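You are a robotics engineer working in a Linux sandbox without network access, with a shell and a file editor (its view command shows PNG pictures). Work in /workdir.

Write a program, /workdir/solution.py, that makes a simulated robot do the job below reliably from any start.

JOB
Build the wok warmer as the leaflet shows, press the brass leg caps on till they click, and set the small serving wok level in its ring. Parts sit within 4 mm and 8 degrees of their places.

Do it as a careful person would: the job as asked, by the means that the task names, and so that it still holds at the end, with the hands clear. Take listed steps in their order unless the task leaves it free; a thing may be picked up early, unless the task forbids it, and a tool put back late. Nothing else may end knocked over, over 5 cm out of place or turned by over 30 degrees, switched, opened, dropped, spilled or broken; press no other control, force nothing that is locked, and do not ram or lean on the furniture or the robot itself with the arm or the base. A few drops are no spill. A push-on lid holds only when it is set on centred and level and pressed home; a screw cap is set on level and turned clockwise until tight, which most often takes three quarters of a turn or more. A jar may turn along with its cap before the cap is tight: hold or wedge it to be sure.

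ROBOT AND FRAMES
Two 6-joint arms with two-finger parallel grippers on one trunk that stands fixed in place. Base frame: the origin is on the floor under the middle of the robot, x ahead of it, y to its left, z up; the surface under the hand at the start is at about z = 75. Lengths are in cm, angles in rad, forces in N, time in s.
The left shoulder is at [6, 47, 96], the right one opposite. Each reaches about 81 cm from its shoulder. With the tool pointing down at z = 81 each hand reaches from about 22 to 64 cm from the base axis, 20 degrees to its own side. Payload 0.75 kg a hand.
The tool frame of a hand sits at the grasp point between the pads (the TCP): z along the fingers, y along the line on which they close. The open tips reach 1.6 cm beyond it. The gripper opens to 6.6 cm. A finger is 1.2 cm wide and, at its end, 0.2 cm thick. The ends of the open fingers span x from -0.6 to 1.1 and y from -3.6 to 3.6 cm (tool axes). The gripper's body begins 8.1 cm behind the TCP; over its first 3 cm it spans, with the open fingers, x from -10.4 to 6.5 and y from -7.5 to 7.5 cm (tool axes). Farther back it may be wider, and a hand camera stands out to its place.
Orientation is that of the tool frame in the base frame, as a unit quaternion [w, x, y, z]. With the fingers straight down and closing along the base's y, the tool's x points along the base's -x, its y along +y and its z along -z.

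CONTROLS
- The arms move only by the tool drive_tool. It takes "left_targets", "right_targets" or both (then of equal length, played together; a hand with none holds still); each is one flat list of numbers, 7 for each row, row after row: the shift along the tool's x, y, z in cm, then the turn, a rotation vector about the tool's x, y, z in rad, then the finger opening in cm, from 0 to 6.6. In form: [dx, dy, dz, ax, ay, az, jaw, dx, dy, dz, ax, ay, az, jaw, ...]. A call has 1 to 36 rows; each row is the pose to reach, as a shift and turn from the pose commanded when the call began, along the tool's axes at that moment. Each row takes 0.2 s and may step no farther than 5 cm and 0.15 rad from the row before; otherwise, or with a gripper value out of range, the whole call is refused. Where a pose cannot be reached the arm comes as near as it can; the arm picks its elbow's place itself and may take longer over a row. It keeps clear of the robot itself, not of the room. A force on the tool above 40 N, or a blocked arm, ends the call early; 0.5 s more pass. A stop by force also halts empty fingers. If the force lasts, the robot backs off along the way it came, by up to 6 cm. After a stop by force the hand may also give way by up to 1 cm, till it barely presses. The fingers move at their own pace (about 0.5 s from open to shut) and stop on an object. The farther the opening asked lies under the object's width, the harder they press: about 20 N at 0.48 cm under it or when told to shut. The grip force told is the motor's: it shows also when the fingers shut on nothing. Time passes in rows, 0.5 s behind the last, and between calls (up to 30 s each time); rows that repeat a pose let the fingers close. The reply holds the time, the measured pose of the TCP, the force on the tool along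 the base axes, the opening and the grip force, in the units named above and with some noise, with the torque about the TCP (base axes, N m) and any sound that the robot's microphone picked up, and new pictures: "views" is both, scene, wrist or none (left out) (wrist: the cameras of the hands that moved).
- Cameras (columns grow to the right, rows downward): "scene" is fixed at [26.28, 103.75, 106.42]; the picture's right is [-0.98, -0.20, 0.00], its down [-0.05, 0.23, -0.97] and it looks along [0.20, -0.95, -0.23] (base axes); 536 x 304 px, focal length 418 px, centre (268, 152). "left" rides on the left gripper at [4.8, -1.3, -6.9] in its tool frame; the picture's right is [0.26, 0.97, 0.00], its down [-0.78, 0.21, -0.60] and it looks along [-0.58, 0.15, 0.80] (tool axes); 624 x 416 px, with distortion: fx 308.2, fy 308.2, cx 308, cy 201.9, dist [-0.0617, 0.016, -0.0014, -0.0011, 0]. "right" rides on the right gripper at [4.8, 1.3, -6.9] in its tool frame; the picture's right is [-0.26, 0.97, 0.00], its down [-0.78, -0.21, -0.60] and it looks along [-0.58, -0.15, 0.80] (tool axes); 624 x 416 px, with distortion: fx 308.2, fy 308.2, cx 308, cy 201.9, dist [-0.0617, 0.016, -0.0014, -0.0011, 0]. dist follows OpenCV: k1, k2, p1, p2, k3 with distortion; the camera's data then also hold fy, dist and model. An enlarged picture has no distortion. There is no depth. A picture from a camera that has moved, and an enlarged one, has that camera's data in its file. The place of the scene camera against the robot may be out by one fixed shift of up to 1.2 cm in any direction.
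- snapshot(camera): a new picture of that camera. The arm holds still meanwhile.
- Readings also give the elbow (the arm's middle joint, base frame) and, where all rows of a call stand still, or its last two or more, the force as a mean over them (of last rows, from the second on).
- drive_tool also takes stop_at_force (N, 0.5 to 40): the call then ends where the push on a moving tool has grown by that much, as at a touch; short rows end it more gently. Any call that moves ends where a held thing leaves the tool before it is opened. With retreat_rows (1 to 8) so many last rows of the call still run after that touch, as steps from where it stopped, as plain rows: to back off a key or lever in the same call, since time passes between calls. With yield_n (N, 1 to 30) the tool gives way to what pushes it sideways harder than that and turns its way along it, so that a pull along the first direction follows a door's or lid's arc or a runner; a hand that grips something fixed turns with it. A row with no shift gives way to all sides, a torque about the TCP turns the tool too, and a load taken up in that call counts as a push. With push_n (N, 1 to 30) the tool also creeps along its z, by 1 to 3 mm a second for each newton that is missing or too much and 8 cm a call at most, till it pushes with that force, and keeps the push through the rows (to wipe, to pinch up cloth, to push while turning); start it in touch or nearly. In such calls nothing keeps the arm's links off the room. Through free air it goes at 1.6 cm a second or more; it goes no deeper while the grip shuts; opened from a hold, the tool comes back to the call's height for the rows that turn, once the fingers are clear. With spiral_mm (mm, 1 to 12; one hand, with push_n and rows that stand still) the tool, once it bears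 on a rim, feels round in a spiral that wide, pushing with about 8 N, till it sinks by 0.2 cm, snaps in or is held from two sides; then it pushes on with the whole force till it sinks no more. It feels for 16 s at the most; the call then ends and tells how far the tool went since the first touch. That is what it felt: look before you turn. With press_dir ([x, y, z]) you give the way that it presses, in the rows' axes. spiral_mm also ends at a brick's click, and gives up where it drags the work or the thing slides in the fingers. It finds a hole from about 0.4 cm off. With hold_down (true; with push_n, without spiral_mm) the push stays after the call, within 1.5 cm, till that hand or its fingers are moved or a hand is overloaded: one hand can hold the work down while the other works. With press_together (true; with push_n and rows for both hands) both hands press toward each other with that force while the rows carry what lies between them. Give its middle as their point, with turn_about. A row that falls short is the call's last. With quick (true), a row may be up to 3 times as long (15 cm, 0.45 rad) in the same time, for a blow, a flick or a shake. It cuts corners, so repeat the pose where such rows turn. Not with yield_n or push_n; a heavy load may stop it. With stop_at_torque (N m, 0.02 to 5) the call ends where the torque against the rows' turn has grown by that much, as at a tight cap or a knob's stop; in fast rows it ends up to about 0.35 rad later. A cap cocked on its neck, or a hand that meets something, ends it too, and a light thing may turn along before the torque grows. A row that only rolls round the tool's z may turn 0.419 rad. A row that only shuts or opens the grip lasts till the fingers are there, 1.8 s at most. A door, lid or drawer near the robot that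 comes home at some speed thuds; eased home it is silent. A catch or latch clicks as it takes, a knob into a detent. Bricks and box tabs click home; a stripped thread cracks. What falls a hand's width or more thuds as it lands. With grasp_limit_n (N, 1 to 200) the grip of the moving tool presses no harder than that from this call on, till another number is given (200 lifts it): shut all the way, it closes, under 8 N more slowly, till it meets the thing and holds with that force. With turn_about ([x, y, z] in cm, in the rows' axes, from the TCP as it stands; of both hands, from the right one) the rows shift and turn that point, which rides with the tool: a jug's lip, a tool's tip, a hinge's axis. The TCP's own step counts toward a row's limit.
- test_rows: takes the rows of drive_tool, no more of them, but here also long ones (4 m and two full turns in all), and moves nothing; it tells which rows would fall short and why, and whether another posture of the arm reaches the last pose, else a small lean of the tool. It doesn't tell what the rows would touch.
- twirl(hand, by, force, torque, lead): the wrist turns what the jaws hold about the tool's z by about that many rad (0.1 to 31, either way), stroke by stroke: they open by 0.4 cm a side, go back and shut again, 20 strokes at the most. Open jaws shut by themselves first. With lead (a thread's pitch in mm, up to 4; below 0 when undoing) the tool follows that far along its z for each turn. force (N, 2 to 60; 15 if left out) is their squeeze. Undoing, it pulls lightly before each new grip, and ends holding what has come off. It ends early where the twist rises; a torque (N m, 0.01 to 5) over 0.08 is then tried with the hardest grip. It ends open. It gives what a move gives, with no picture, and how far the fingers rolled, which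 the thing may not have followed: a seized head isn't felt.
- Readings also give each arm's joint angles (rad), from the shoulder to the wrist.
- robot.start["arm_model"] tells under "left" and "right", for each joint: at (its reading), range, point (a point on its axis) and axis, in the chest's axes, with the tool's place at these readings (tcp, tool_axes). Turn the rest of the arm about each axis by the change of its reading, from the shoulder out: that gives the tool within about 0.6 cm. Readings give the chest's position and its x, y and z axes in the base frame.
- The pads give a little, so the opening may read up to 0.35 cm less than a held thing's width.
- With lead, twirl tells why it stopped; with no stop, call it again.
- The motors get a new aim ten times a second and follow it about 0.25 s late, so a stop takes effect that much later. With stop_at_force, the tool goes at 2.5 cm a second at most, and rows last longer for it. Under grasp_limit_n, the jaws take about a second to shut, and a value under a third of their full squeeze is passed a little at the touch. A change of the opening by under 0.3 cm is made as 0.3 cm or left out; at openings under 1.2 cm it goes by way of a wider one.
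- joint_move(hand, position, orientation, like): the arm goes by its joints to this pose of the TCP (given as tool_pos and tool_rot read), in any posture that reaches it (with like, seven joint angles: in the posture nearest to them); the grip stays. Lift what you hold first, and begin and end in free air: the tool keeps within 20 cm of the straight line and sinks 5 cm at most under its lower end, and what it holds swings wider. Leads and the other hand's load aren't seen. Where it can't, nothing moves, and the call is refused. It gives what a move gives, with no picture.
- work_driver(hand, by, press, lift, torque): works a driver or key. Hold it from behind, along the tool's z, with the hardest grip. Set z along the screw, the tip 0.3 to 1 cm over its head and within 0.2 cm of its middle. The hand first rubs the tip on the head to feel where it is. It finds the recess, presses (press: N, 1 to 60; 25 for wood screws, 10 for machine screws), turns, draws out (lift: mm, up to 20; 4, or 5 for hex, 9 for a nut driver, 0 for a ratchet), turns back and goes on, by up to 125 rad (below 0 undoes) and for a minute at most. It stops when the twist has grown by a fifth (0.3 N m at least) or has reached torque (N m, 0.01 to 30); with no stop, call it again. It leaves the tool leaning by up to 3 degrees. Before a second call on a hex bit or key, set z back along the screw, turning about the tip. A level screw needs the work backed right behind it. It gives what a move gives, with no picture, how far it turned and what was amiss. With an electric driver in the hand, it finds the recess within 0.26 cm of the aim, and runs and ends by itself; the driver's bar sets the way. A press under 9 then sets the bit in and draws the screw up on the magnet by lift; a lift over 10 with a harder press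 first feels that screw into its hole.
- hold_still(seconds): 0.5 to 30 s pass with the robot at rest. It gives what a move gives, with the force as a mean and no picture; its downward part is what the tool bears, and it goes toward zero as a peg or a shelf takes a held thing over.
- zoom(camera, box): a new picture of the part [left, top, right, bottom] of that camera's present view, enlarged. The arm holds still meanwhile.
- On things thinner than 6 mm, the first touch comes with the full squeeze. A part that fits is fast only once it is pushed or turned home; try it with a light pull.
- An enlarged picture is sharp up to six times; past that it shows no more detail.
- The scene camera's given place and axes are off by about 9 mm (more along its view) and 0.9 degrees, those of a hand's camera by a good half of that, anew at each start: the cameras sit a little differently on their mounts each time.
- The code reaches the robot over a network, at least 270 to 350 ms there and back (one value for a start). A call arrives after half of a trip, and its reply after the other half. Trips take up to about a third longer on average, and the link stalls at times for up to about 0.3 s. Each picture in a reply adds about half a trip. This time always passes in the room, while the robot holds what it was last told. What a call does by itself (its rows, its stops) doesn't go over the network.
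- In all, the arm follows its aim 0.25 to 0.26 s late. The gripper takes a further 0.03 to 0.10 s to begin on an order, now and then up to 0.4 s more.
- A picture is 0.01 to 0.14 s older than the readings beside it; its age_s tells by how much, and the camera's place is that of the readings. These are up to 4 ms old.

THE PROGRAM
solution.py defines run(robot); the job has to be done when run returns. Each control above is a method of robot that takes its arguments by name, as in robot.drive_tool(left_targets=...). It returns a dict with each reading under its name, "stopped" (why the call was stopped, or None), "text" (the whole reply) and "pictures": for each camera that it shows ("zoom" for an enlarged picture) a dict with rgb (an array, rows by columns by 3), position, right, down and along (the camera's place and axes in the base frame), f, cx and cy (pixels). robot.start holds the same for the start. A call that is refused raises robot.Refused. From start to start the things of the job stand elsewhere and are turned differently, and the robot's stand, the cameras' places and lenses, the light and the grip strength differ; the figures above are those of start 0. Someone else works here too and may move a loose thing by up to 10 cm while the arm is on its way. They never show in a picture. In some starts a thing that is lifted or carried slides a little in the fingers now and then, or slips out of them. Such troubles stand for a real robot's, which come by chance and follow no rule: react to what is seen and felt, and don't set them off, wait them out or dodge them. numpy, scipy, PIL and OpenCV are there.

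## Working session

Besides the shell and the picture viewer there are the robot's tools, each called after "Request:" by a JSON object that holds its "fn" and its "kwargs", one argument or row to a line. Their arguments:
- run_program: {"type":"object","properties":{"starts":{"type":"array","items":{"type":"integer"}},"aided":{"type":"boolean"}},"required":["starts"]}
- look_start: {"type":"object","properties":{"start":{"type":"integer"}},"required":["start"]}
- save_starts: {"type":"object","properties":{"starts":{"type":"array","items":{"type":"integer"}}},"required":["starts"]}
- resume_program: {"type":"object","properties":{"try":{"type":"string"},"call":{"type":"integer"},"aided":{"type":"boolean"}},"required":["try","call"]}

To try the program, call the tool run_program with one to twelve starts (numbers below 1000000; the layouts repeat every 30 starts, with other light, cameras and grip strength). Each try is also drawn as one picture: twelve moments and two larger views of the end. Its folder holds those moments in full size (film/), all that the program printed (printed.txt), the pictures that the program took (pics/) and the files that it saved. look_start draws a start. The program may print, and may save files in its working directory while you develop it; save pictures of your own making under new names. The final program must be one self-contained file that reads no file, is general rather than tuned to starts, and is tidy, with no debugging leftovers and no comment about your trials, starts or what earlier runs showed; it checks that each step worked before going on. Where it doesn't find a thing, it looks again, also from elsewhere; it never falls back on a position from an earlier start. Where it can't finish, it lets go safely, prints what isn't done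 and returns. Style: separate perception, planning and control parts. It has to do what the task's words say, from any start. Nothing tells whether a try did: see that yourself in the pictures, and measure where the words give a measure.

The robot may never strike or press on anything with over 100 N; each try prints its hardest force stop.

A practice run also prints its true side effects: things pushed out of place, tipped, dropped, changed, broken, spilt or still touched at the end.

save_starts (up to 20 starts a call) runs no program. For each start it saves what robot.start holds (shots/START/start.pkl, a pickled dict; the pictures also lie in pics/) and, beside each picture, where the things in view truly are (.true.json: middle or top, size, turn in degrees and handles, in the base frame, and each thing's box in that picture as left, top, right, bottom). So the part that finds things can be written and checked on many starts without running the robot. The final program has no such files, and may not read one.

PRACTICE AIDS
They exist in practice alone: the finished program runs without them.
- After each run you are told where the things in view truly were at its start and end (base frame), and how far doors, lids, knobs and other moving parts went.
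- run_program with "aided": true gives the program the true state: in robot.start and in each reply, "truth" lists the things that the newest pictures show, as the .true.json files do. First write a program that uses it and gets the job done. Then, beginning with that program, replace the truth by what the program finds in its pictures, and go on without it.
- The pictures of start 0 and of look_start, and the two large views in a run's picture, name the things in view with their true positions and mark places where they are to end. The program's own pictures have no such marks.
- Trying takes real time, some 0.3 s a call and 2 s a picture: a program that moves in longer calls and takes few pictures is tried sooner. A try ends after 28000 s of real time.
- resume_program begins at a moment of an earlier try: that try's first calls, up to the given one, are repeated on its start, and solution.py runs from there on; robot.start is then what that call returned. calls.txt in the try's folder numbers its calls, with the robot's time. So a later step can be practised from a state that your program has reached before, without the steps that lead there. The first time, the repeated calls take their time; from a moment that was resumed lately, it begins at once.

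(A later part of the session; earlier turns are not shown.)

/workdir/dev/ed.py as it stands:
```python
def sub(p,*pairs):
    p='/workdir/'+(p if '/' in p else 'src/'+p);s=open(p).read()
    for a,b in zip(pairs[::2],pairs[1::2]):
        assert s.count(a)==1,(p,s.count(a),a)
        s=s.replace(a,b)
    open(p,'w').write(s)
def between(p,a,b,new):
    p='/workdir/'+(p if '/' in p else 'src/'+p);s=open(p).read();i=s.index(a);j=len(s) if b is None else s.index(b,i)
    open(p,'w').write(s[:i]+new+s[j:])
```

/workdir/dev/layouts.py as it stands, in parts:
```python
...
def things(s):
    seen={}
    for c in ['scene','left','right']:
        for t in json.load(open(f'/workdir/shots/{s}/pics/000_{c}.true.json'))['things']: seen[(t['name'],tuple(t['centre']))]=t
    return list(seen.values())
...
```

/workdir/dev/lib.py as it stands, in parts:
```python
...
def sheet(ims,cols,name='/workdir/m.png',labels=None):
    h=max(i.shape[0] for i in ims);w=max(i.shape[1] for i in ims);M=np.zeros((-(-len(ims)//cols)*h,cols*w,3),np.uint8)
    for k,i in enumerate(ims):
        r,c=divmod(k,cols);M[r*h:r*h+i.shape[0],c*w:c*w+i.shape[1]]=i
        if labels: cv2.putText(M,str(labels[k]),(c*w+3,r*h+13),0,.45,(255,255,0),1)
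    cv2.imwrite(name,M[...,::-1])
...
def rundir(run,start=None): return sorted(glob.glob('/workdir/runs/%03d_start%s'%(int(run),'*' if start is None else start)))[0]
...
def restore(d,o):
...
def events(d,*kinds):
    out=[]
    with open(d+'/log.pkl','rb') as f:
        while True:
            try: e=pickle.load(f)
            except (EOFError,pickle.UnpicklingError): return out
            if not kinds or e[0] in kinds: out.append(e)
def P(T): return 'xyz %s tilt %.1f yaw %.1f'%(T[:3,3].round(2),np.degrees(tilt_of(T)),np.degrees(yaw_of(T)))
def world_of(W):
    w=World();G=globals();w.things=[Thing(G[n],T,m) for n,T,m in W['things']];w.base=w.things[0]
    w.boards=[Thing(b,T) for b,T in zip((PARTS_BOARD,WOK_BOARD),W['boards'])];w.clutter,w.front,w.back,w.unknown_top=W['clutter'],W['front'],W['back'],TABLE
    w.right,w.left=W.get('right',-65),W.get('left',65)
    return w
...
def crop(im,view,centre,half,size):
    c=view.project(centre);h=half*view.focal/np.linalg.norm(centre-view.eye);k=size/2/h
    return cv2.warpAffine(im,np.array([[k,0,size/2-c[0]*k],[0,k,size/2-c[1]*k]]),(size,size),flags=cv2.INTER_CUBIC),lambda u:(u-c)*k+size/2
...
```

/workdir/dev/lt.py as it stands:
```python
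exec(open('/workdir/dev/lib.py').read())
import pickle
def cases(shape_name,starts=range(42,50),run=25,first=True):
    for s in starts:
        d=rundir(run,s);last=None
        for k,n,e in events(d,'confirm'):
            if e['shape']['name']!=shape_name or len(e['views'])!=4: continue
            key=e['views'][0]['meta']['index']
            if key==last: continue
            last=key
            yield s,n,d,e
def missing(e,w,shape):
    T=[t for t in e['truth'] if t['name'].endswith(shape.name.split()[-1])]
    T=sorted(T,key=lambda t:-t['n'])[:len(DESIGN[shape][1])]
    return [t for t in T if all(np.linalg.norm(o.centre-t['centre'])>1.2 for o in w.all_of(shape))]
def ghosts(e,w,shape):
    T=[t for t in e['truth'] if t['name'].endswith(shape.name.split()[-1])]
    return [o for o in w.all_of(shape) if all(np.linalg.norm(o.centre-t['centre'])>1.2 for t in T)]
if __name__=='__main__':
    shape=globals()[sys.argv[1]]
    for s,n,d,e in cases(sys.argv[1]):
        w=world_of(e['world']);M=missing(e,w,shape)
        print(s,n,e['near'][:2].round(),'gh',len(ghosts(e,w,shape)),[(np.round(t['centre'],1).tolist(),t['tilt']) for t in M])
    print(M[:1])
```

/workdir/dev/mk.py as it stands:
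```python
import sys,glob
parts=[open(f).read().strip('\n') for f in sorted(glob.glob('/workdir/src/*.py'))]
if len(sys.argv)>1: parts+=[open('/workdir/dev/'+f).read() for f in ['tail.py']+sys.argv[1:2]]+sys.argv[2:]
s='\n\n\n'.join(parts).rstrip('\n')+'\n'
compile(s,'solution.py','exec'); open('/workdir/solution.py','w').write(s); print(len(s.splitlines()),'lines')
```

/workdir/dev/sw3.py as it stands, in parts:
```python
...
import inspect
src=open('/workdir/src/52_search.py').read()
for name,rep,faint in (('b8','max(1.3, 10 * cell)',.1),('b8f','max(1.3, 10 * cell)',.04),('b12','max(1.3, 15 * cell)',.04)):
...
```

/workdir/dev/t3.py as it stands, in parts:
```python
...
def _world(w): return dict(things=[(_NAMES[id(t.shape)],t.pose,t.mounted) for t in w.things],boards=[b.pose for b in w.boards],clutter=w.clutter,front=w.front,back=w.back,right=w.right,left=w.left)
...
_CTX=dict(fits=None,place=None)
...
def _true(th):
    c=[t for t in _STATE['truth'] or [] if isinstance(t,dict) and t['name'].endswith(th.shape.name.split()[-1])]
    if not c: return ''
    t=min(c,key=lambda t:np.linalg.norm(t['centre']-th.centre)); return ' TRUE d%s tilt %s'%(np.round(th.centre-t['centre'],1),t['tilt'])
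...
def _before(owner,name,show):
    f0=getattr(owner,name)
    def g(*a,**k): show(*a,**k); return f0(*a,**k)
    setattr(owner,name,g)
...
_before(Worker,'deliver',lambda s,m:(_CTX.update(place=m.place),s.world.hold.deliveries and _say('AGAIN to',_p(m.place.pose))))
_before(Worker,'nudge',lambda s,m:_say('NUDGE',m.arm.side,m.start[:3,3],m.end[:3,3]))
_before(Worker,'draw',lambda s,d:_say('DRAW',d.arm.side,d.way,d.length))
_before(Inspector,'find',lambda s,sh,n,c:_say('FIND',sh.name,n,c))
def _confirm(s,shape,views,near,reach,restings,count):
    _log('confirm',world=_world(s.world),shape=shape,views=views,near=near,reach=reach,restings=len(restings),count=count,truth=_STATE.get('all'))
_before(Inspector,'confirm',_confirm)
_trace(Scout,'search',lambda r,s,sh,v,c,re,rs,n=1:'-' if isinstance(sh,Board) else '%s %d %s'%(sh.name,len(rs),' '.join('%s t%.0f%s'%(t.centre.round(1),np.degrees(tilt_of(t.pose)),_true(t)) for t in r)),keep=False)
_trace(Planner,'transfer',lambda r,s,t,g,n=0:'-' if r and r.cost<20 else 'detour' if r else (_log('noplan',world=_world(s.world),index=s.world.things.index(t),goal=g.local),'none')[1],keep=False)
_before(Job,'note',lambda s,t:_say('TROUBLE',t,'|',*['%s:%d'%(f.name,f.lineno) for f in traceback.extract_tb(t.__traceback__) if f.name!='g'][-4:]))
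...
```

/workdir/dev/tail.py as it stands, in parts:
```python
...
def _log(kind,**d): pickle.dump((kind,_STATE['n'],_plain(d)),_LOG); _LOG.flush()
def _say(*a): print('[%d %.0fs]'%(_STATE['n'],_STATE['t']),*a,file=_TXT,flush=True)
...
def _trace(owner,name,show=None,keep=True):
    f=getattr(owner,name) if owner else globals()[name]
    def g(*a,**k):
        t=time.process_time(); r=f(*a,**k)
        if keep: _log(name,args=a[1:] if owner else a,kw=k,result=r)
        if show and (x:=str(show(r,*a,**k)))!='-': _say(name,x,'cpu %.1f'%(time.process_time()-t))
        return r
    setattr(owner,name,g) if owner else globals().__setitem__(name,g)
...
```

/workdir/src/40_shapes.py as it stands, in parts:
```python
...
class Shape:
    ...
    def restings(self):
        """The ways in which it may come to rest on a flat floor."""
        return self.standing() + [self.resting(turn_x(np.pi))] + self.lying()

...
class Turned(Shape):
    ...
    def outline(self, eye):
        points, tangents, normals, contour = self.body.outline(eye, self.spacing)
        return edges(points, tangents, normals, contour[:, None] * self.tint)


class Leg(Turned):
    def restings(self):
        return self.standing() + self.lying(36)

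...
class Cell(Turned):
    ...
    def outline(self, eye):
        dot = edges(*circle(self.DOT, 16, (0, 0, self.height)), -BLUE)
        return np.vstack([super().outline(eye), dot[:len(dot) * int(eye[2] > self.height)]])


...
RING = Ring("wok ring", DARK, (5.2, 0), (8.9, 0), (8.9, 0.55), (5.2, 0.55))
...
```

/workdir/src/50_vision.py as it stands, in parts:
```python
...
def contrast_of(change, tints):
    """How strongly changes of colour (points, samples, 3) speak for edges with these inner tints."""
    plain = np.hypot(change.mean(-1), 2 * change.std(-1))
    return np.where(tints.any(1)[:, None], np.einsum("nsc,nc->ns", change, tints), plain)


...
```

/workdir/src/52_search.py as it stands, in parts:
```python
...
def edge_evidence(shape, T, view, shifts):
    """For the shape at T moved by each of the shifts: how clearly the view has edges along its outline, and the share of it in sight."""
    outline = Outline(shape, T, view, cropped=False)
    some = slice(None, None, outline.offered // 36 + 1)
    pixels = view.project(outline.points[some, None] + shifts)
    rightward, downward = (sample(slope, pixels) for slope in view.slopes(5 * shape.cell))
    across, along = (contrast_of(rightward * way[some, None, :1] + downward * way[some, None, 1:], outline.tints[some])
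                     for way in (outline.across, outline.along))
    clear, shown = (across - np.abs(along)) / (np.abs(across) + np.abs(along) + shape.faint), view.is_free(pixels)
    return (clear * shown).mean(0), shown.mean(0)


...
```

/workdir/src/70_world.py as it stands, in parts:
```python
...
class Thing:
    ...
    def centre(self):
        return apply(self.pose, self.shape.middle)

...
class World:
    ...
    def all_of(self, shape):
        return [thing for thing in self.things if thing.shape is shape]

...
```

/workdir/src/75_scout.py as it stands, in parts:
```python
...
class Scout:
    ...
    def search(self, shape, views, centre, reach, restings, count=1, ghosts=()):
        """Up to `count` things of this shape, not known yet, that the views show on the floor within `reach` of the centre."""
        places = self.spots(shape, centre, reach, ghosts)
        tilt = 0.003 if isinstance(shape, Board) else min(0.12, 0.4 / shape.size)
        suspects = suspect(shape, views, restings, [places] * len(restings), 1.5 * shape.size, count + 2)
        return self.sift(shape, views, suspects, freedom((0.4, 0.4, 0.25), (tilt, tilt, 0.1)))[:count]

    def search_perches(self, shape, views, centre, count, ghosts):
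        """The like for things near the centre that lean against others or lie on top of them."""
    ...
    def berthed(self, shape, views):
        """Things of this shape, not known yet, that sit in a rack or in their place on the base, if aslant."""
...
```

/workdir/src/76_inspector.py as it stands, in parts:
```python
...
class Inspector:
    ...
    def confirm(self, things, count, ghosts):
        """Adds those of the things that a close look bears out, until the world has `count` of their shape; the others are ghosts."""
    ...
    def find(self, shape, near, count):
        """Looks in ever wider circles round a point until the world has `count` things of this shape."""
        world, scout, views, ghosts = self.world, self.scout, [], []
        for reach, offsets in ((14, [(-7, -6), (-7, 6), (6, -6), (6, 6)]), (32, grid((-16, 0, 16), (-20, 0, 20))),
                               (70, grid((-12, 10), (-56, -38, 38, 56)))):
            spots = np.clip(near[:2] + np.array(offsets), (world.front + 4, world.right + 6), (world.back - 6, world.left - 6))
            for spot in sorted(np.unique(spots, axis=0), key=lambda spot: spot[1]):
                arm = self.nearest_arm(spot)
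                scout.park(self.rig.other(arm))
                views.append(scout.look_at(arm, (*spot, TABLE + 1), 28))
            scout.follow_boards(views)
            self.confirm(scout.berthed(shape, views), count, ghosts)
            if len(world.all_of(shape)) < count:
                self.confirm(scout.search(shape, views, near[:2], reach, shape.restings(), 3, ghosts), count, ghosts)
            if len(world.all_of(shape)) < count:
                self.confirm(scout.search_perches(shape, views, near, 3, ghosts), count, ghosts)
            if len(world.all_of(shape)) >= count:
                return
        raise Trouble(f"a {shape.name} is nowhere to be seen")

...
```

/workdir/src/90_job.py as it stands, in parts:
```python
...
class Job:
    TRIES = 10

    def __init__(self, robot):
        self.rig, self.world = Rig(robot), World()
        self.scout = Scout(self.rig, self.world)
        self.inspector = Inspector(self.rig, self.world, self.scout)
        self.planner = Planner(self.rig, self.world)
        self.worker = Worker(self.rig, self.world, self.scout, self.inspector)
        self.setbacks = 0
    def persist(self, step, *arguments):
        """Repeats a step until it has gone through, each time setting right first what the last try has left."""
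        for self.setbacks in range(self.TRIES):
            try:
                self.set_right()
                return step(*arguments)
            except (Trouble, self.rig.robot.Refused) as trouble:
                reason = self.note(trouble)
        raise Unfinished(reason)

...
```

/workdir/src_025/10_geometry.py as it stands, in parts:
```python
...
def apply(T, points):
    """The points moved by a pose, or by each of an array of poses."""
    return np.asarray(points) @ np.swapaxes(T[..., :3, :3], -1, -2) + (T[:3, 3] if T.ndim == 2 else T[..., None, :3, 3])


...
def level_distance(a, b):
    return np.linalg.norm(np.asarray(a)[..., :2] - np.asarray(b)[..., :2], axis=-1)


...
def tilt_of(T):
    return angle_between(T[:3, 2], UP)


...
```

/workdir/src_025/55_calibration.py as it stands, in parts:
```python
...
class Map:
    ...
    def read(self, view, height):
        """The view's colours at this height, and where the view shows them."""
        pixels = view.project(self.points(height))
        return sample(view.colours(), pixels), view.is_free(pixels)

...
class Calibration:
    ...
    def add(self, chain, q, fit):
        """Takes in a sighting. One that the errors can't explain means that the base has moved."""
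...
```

```bash
cd /workdir/dev; cat > _e.py <<'E'
from ed import *
sub('52_search.py',
'''    across, along = (contrast_of(rightward * way[some, None, :1] + downward * way[some, None, 1:], outline.tints[some])
                     for way in (outline.across, outline.along))
''','''    tints = outline.tints[some] * (shape is not RING or tilt_of(T) < 0.1)  # aslant, the dark ring catches the light
    across, along = (contrast_of(rightward * way[some, None, :1] + downward * way[some, None, 1:], tints)
                     for way in (outline.across, outline.along))
''')
sub('dev/t3.py','''def _confirm(s,shape,views,near,reach,restings,count):
    _log('confirm',world=_world(s.world),shape=shape,views=views,near=near,reach=reach,restings=len(restings),count=count,truth=_STATE.get('all'))
_before(Inspector,'confirm',_confirm)
_trace(Scout,'search',lambda r,s,sh,v,c,re,rs,n=1:'-' if isinstance(sh,Board) else '%s %d %s'%(sh.name,len(rs),' '.join('%s t%.0f%s'%(t.centre.round(1),np.degrees(tilt_of(t.pose)),_true(t)) for t in r)),keep=False)
''','''def _lookup(s,shape,views):
    _log('confirm',world=_world(s.world),shape=shape,views=views,near=_CTX['near'],truth=_STATE.get('all'))
_before(Scout,'berthed',_lookup)
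def _list(r): return ' '.join('%s t%.0f%s'%(t.centre.round(1),np.degrees(tilt_of(t.pose)),_true(t)) for t in r)
_trace(Scout,'search',lambda r,s,sh,*a:'-' if isinstance(sh,Board) else '%s %s'%(sh.name,_list(r)),keep=False)
_trace(Scout,'search_perches',lambda r,s,sh,*a:'%s %s'%(sh.name,_list(r)),keep=False)
_trace(Scout,'berthed',lambda r,s,sh,*a:'%s %s'%(sh.name,_list(r)) if r else '-',keep=False)
_trace(Inspector,'study',lambda r,s,t:'-' if r else 'rejected',keep=False)
''',"_before(Inspector,'find',lambda s,sh,n,c:_say('FIND',sh.name,n,c))","_before(Inspector,'find',lambda s,sh,n,c:(_CTX.update(near=n),_say('FIND',sh.name,n,c)))",
"_say('NUDGE',m.arm.side,m.start[:3,3],m.end[:3,3])","_say('NUDGE',m.arm.side,'top' if m.on_top else 'side',m.start[:3,3],m.end[:3,3])")
E
python _e.py; cat t3.py chaos.py > t4.py
cat > _t.py <<'E'
exec(open('/workdir/dev/lt.py').read().rsplit("\nif __name__",1)[0])
import time
class S(Scout):
    def __init__(s,w): s.world=w
_su=suspect
def suspect(*a):
    r=_su(*a);print('   peaks',*['%.2f(%.0f,%.0f,%.0f)'%(s,*apply(p[0],a[0].middle)) for s,p in r]);return r
d=rundir(25,45)
n,e=[(n,e) for k,n,e in events(d,'confirm') if e['shape']['name']=='RING' and n==812][0]
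w=world_of(e['world']);V=restore(d,e['views']);sc=S(w)
t0=time.time()
for t in sc.search_perches(RING,V,e['near'],3,[]): print(P(t.pose),'%.0fs'%(time.time()-t0))
E
python _t.py
cat > _u.py <<'E'
exec(open('/workdir/dev/lt.py').read().rsplit("\nif __name__",1)[0])
import time
class S(Scout):
    def __init__(s,w): s.world=w
shape=globals()[sys.argv[1]]
seen=set()
for s,n,d,e in cases(sys.argv[1]):
    w=world_of(e['world'])
    for g in ghosts(e,w,shape): w.things.remove(g)
    M=missing(e,w,shape)
    if not M: continue
    key=(s,tuple(np.round(M[0]['centre'])))
    if key in seen: continue
    seen.add(key)
    V=restore(d,e['views']);sc=S(w);out=[];t0=time.time()
    for name,f in(('B',lambda:sc.berthed(shape,V)),('S',lambda:sc.search(shape,V,e['near'][:2],14,shape.restings(),3,[])),('P',lambda:sc.search_perches(shape,V,e['near'],3,[]))):
        r=f();ds=[min(np.linalg.norm(t.centre-m['centre']) for m in M) for t in r];out.append(name+str(np.round(ds,1)))
        if ds and min(ds)<1.2: break
    print(s,n,[(np.round(t['centre'],1).tolist(),t['tilt'],round(level_distance(t['centre'],e['near']))) for t in M],*out,'%.0fs'%(time.time()-t0),flush=True)
E
timeout 500 python _u.py LEG
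```

```text
   peaks 0.26(40,2,80) 0.14(29,17,82) 0.13(35,4,85) 0.12(36,-6,84) 0.12(47,3,85) 0.12(35,16,82) 0.12(38,-2,87) 0.11(36,-9,82) 0.11(43,6,82) 0.11(52,11,85)
xyz [40.05  1.83 79.54] tilt 24.4 yaw -172.2 38s
xyz [29.09 17.02 80.92] tilt 36.3 yaw 173.4 38s
xyz [34.42 16.54 81.75] tilt 35.1 yaw 166.8 38s
42 670 [([43.4, 7.7, 77.2], 70, 3)] B[16.9] S[15.6  8.7 14.1] P[ 9.9 11.2 12.8] 25s
42 837 [([44.0, 7.6, 76.3], 82, 39), ([58.7, -30.5, 80.6], 0, 2)] B[0.8] 2s
43 527 [([60.5, -11.6, 80.6], 13, 5)] B[0.5] 2s
43 628 [([60.7, -11.6, 80.6], 13, 18), ([60.8, -30.4, 80.6], 0, 1)] B[0.7 0.5] 2s
43 809 [([60.6, -12.8, 80.6], 0, 18), ([60.4, -30.7, 80.6], 0, 9)] B[0.7 0.6] 3s
44 439 [([64.7, -30.4, 80.6], 0, 2)] B[1.3] S[18.5 12.6] P[13.6 16.4 13.8] 21s
44 545 [([64.7, -18.3, 80.6], 0, 1), ([64.7, -30.4, 80.6], 0, 13)] B[ 1.1  1.1 20.9] 4s
45 540 [([56.8, -30.0, 77.7], 92, 6)] B[] S[ 1.1 10.1] 5s
45 606 [([60.7, -40.5, 80.6], 0, 2)] B[0.5] 2s
46 747 [([61.2, -14.4, 80.6], 0, 5), ([61.6, -20.4, 80.6], 0, 1), ([61.9, -26.4, 80.6], 0, 7), ([62.3, -32.4, 80.6], 0, 13)] B[] S[15.   8.8  5.1] P[8.7 6.3 9.9] 24s
46 771 [([60.8, -16.3, 80.6], 14, 10), ([61.4, -21.2, 80.6], 0, 11), ([61.9, -28.3, 80.6], 14, 16), ([62.0, -34.3, 80.6], 14, 21)] B[] S[26.9  4.6 24.4] P[25.6 10.7 22.6] 27s
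46 871 [([61.8, -17.8, 80.7], 22, 8), ([62.1, -23.2, 80.6], 14, 10), ([62.5, -28.2, 80.6], 0, 14), ([62.7, -33.2, 80.6], 15, 18)] B[] S[27.  13.8  5.9] P[10.4 13.  26.4] 26s
46 896 [([60.8, -20.6, 77.2], 101, 8), ([62.1, -23.7, 80.6], 15, 11), ([62.3, -27.6, 80.6], 15, 13), ([62.4, -34.6, 80.6], 0, 19)] B[34.5] S[1.4 5.5 5.8] P[0.5 4.6 4. ] 29s
46 968 [([62.1, -23.7, 80.6], 15, 1), ([62.4, -27.6, 80.6], 15, 3), ([62.4, -34.6, 80.6], 0, 10)] B[29.1] S[14.1  7.  10.1] P[14.8  7.1  5.8] 22s
46 994 [([60.4, -23.1, 80.6], 0, 9), ([60.7, -29.2, 80.6], 0, 13), ([61.0, -36.2, 80.6], 15, 19)] B[] S[15.6  5.6  6.2] P[28.   2.3  6. ] 27s
46 1026 [([60.3, -23.9, 80.6], 0, 11), ([60.6, -30.0, 80.6], 0, 14), ([60.9, -37.0, 80.6], 15, 20)] B[] S[29.3  5.4  6.6] P[30.  26.5 26.8] 26s
46 1068 [([60.9, -24.8, 80.6], 14, 12), ([60.6, -30.1, 80.6], 0, 17), ([60.9, -37.0, 80.6], 15, 24)] B[29.2] S[11.9  8.6 17.8] P[16.4 18.8  5.8] 24s
46 1139 [([55.0, -19.3, 76.9], 92, 9), ([53.4, -24.1, 77.2], 92, 5), ([52.1, -29.6, 77.6], 90, 5)] B[29.3] S[0.2 2.  3.6] 8s
47 851 [([59.7, -30.5, 80.6], 0, 1)] B[0.9] 2s
47 943 [([38.8, -3.7, 77.5], 68, 7), ([59.7, -30.5, 80.6], 0, 28)] B[1.] 2s
48 713 [([51.5, 22.5, 75.7], 90, 13)] B[16.8] S[ 0.7 27.  27.7] 7s
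48 781 [([64.3, 13.7, 75.7], 90, 16)] B[] S[21.5  0.5 29.4] 6s
```

```bash
cd /workdir/dev; cat > _e.py <<'E'
from ed import *
sub('76_inspector.py','''            self.confirm(scout.berthed(shape, views), count, ghosts)
            if len(world.all_of(shape)) < count:
                self.confirm(scout.search(shape, views, near[:2], reach, shape.restings(), 3, ghosts), count, ghosts)
            if len(world.all_of(shape)) < count:
                self.confirm(scout.search_perches(shape, views, near, 3, ghosts), count, ghosts)
            if len(world.all_of(shape)) >= count:
                return
''','''            tries = count - len(world.all_of(shape)) + 2
            for search in (lambda: scout.berthed(shape, views),
                           lambda: scout.search(shape, views, near[:2], reach, shape.restings(), tries, ghosts),
                           lambda: scout.search_perches(shape, views, near, tries, ghosts)):
                self.confirm(search(), count, ghosts)
                if len(world.all_of(shape)) >= count:
                    return
''')
sub('90_job.py','TRIES = 10','TRIES = 12','except (Trouble, self.rig.robot.Refused) as trouble:','except (Trouble, self.rig.robot.Refused, np.linalg.LinAlgError) as trouble:')
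E
python _e.py
cat > _t.py <<'E'
exec(open('/workdir/dev/lt.py').read().rsplit("\nif __name__",1)[0])
d=rundir(25,42)
n,e=[(n,e) for k,n,e in events(d,'confirm') if e['shape']['name']=='LEG' and n==670][0]
w=world_of(e['world']);V=restore(d,e['views'])
c=np.array([43.4,7.7,77.2])
sheet([crop((255*(v.rgb/255.)**.7).astype(np.uint8),v,c,12,400)[0] for v in V],4)
E
python _t.py
```

```text
(no output)
```

View /workdir/m.png

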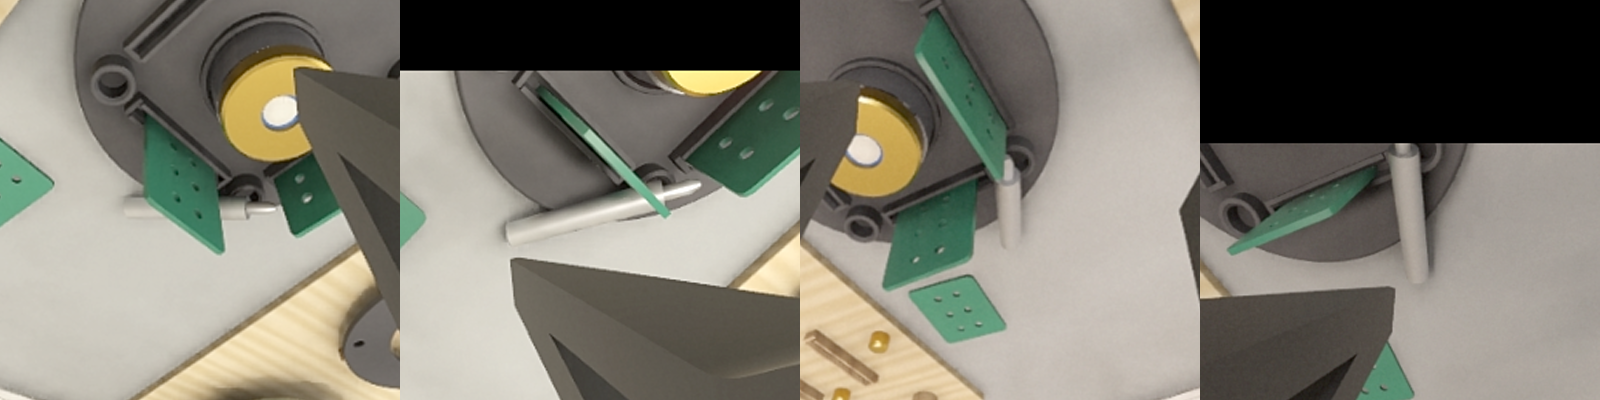

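```bash
cd /workdir; cat dev/t3.py dev/chaos.py > dev/t4.py; python dev/mk.py t3.py; rm -rf src_026; cp -r src src_026; df -h /workdir | tail -1
```

```text
2966 lines
/dev/vda        252G  5.8G   76G   8% /
```

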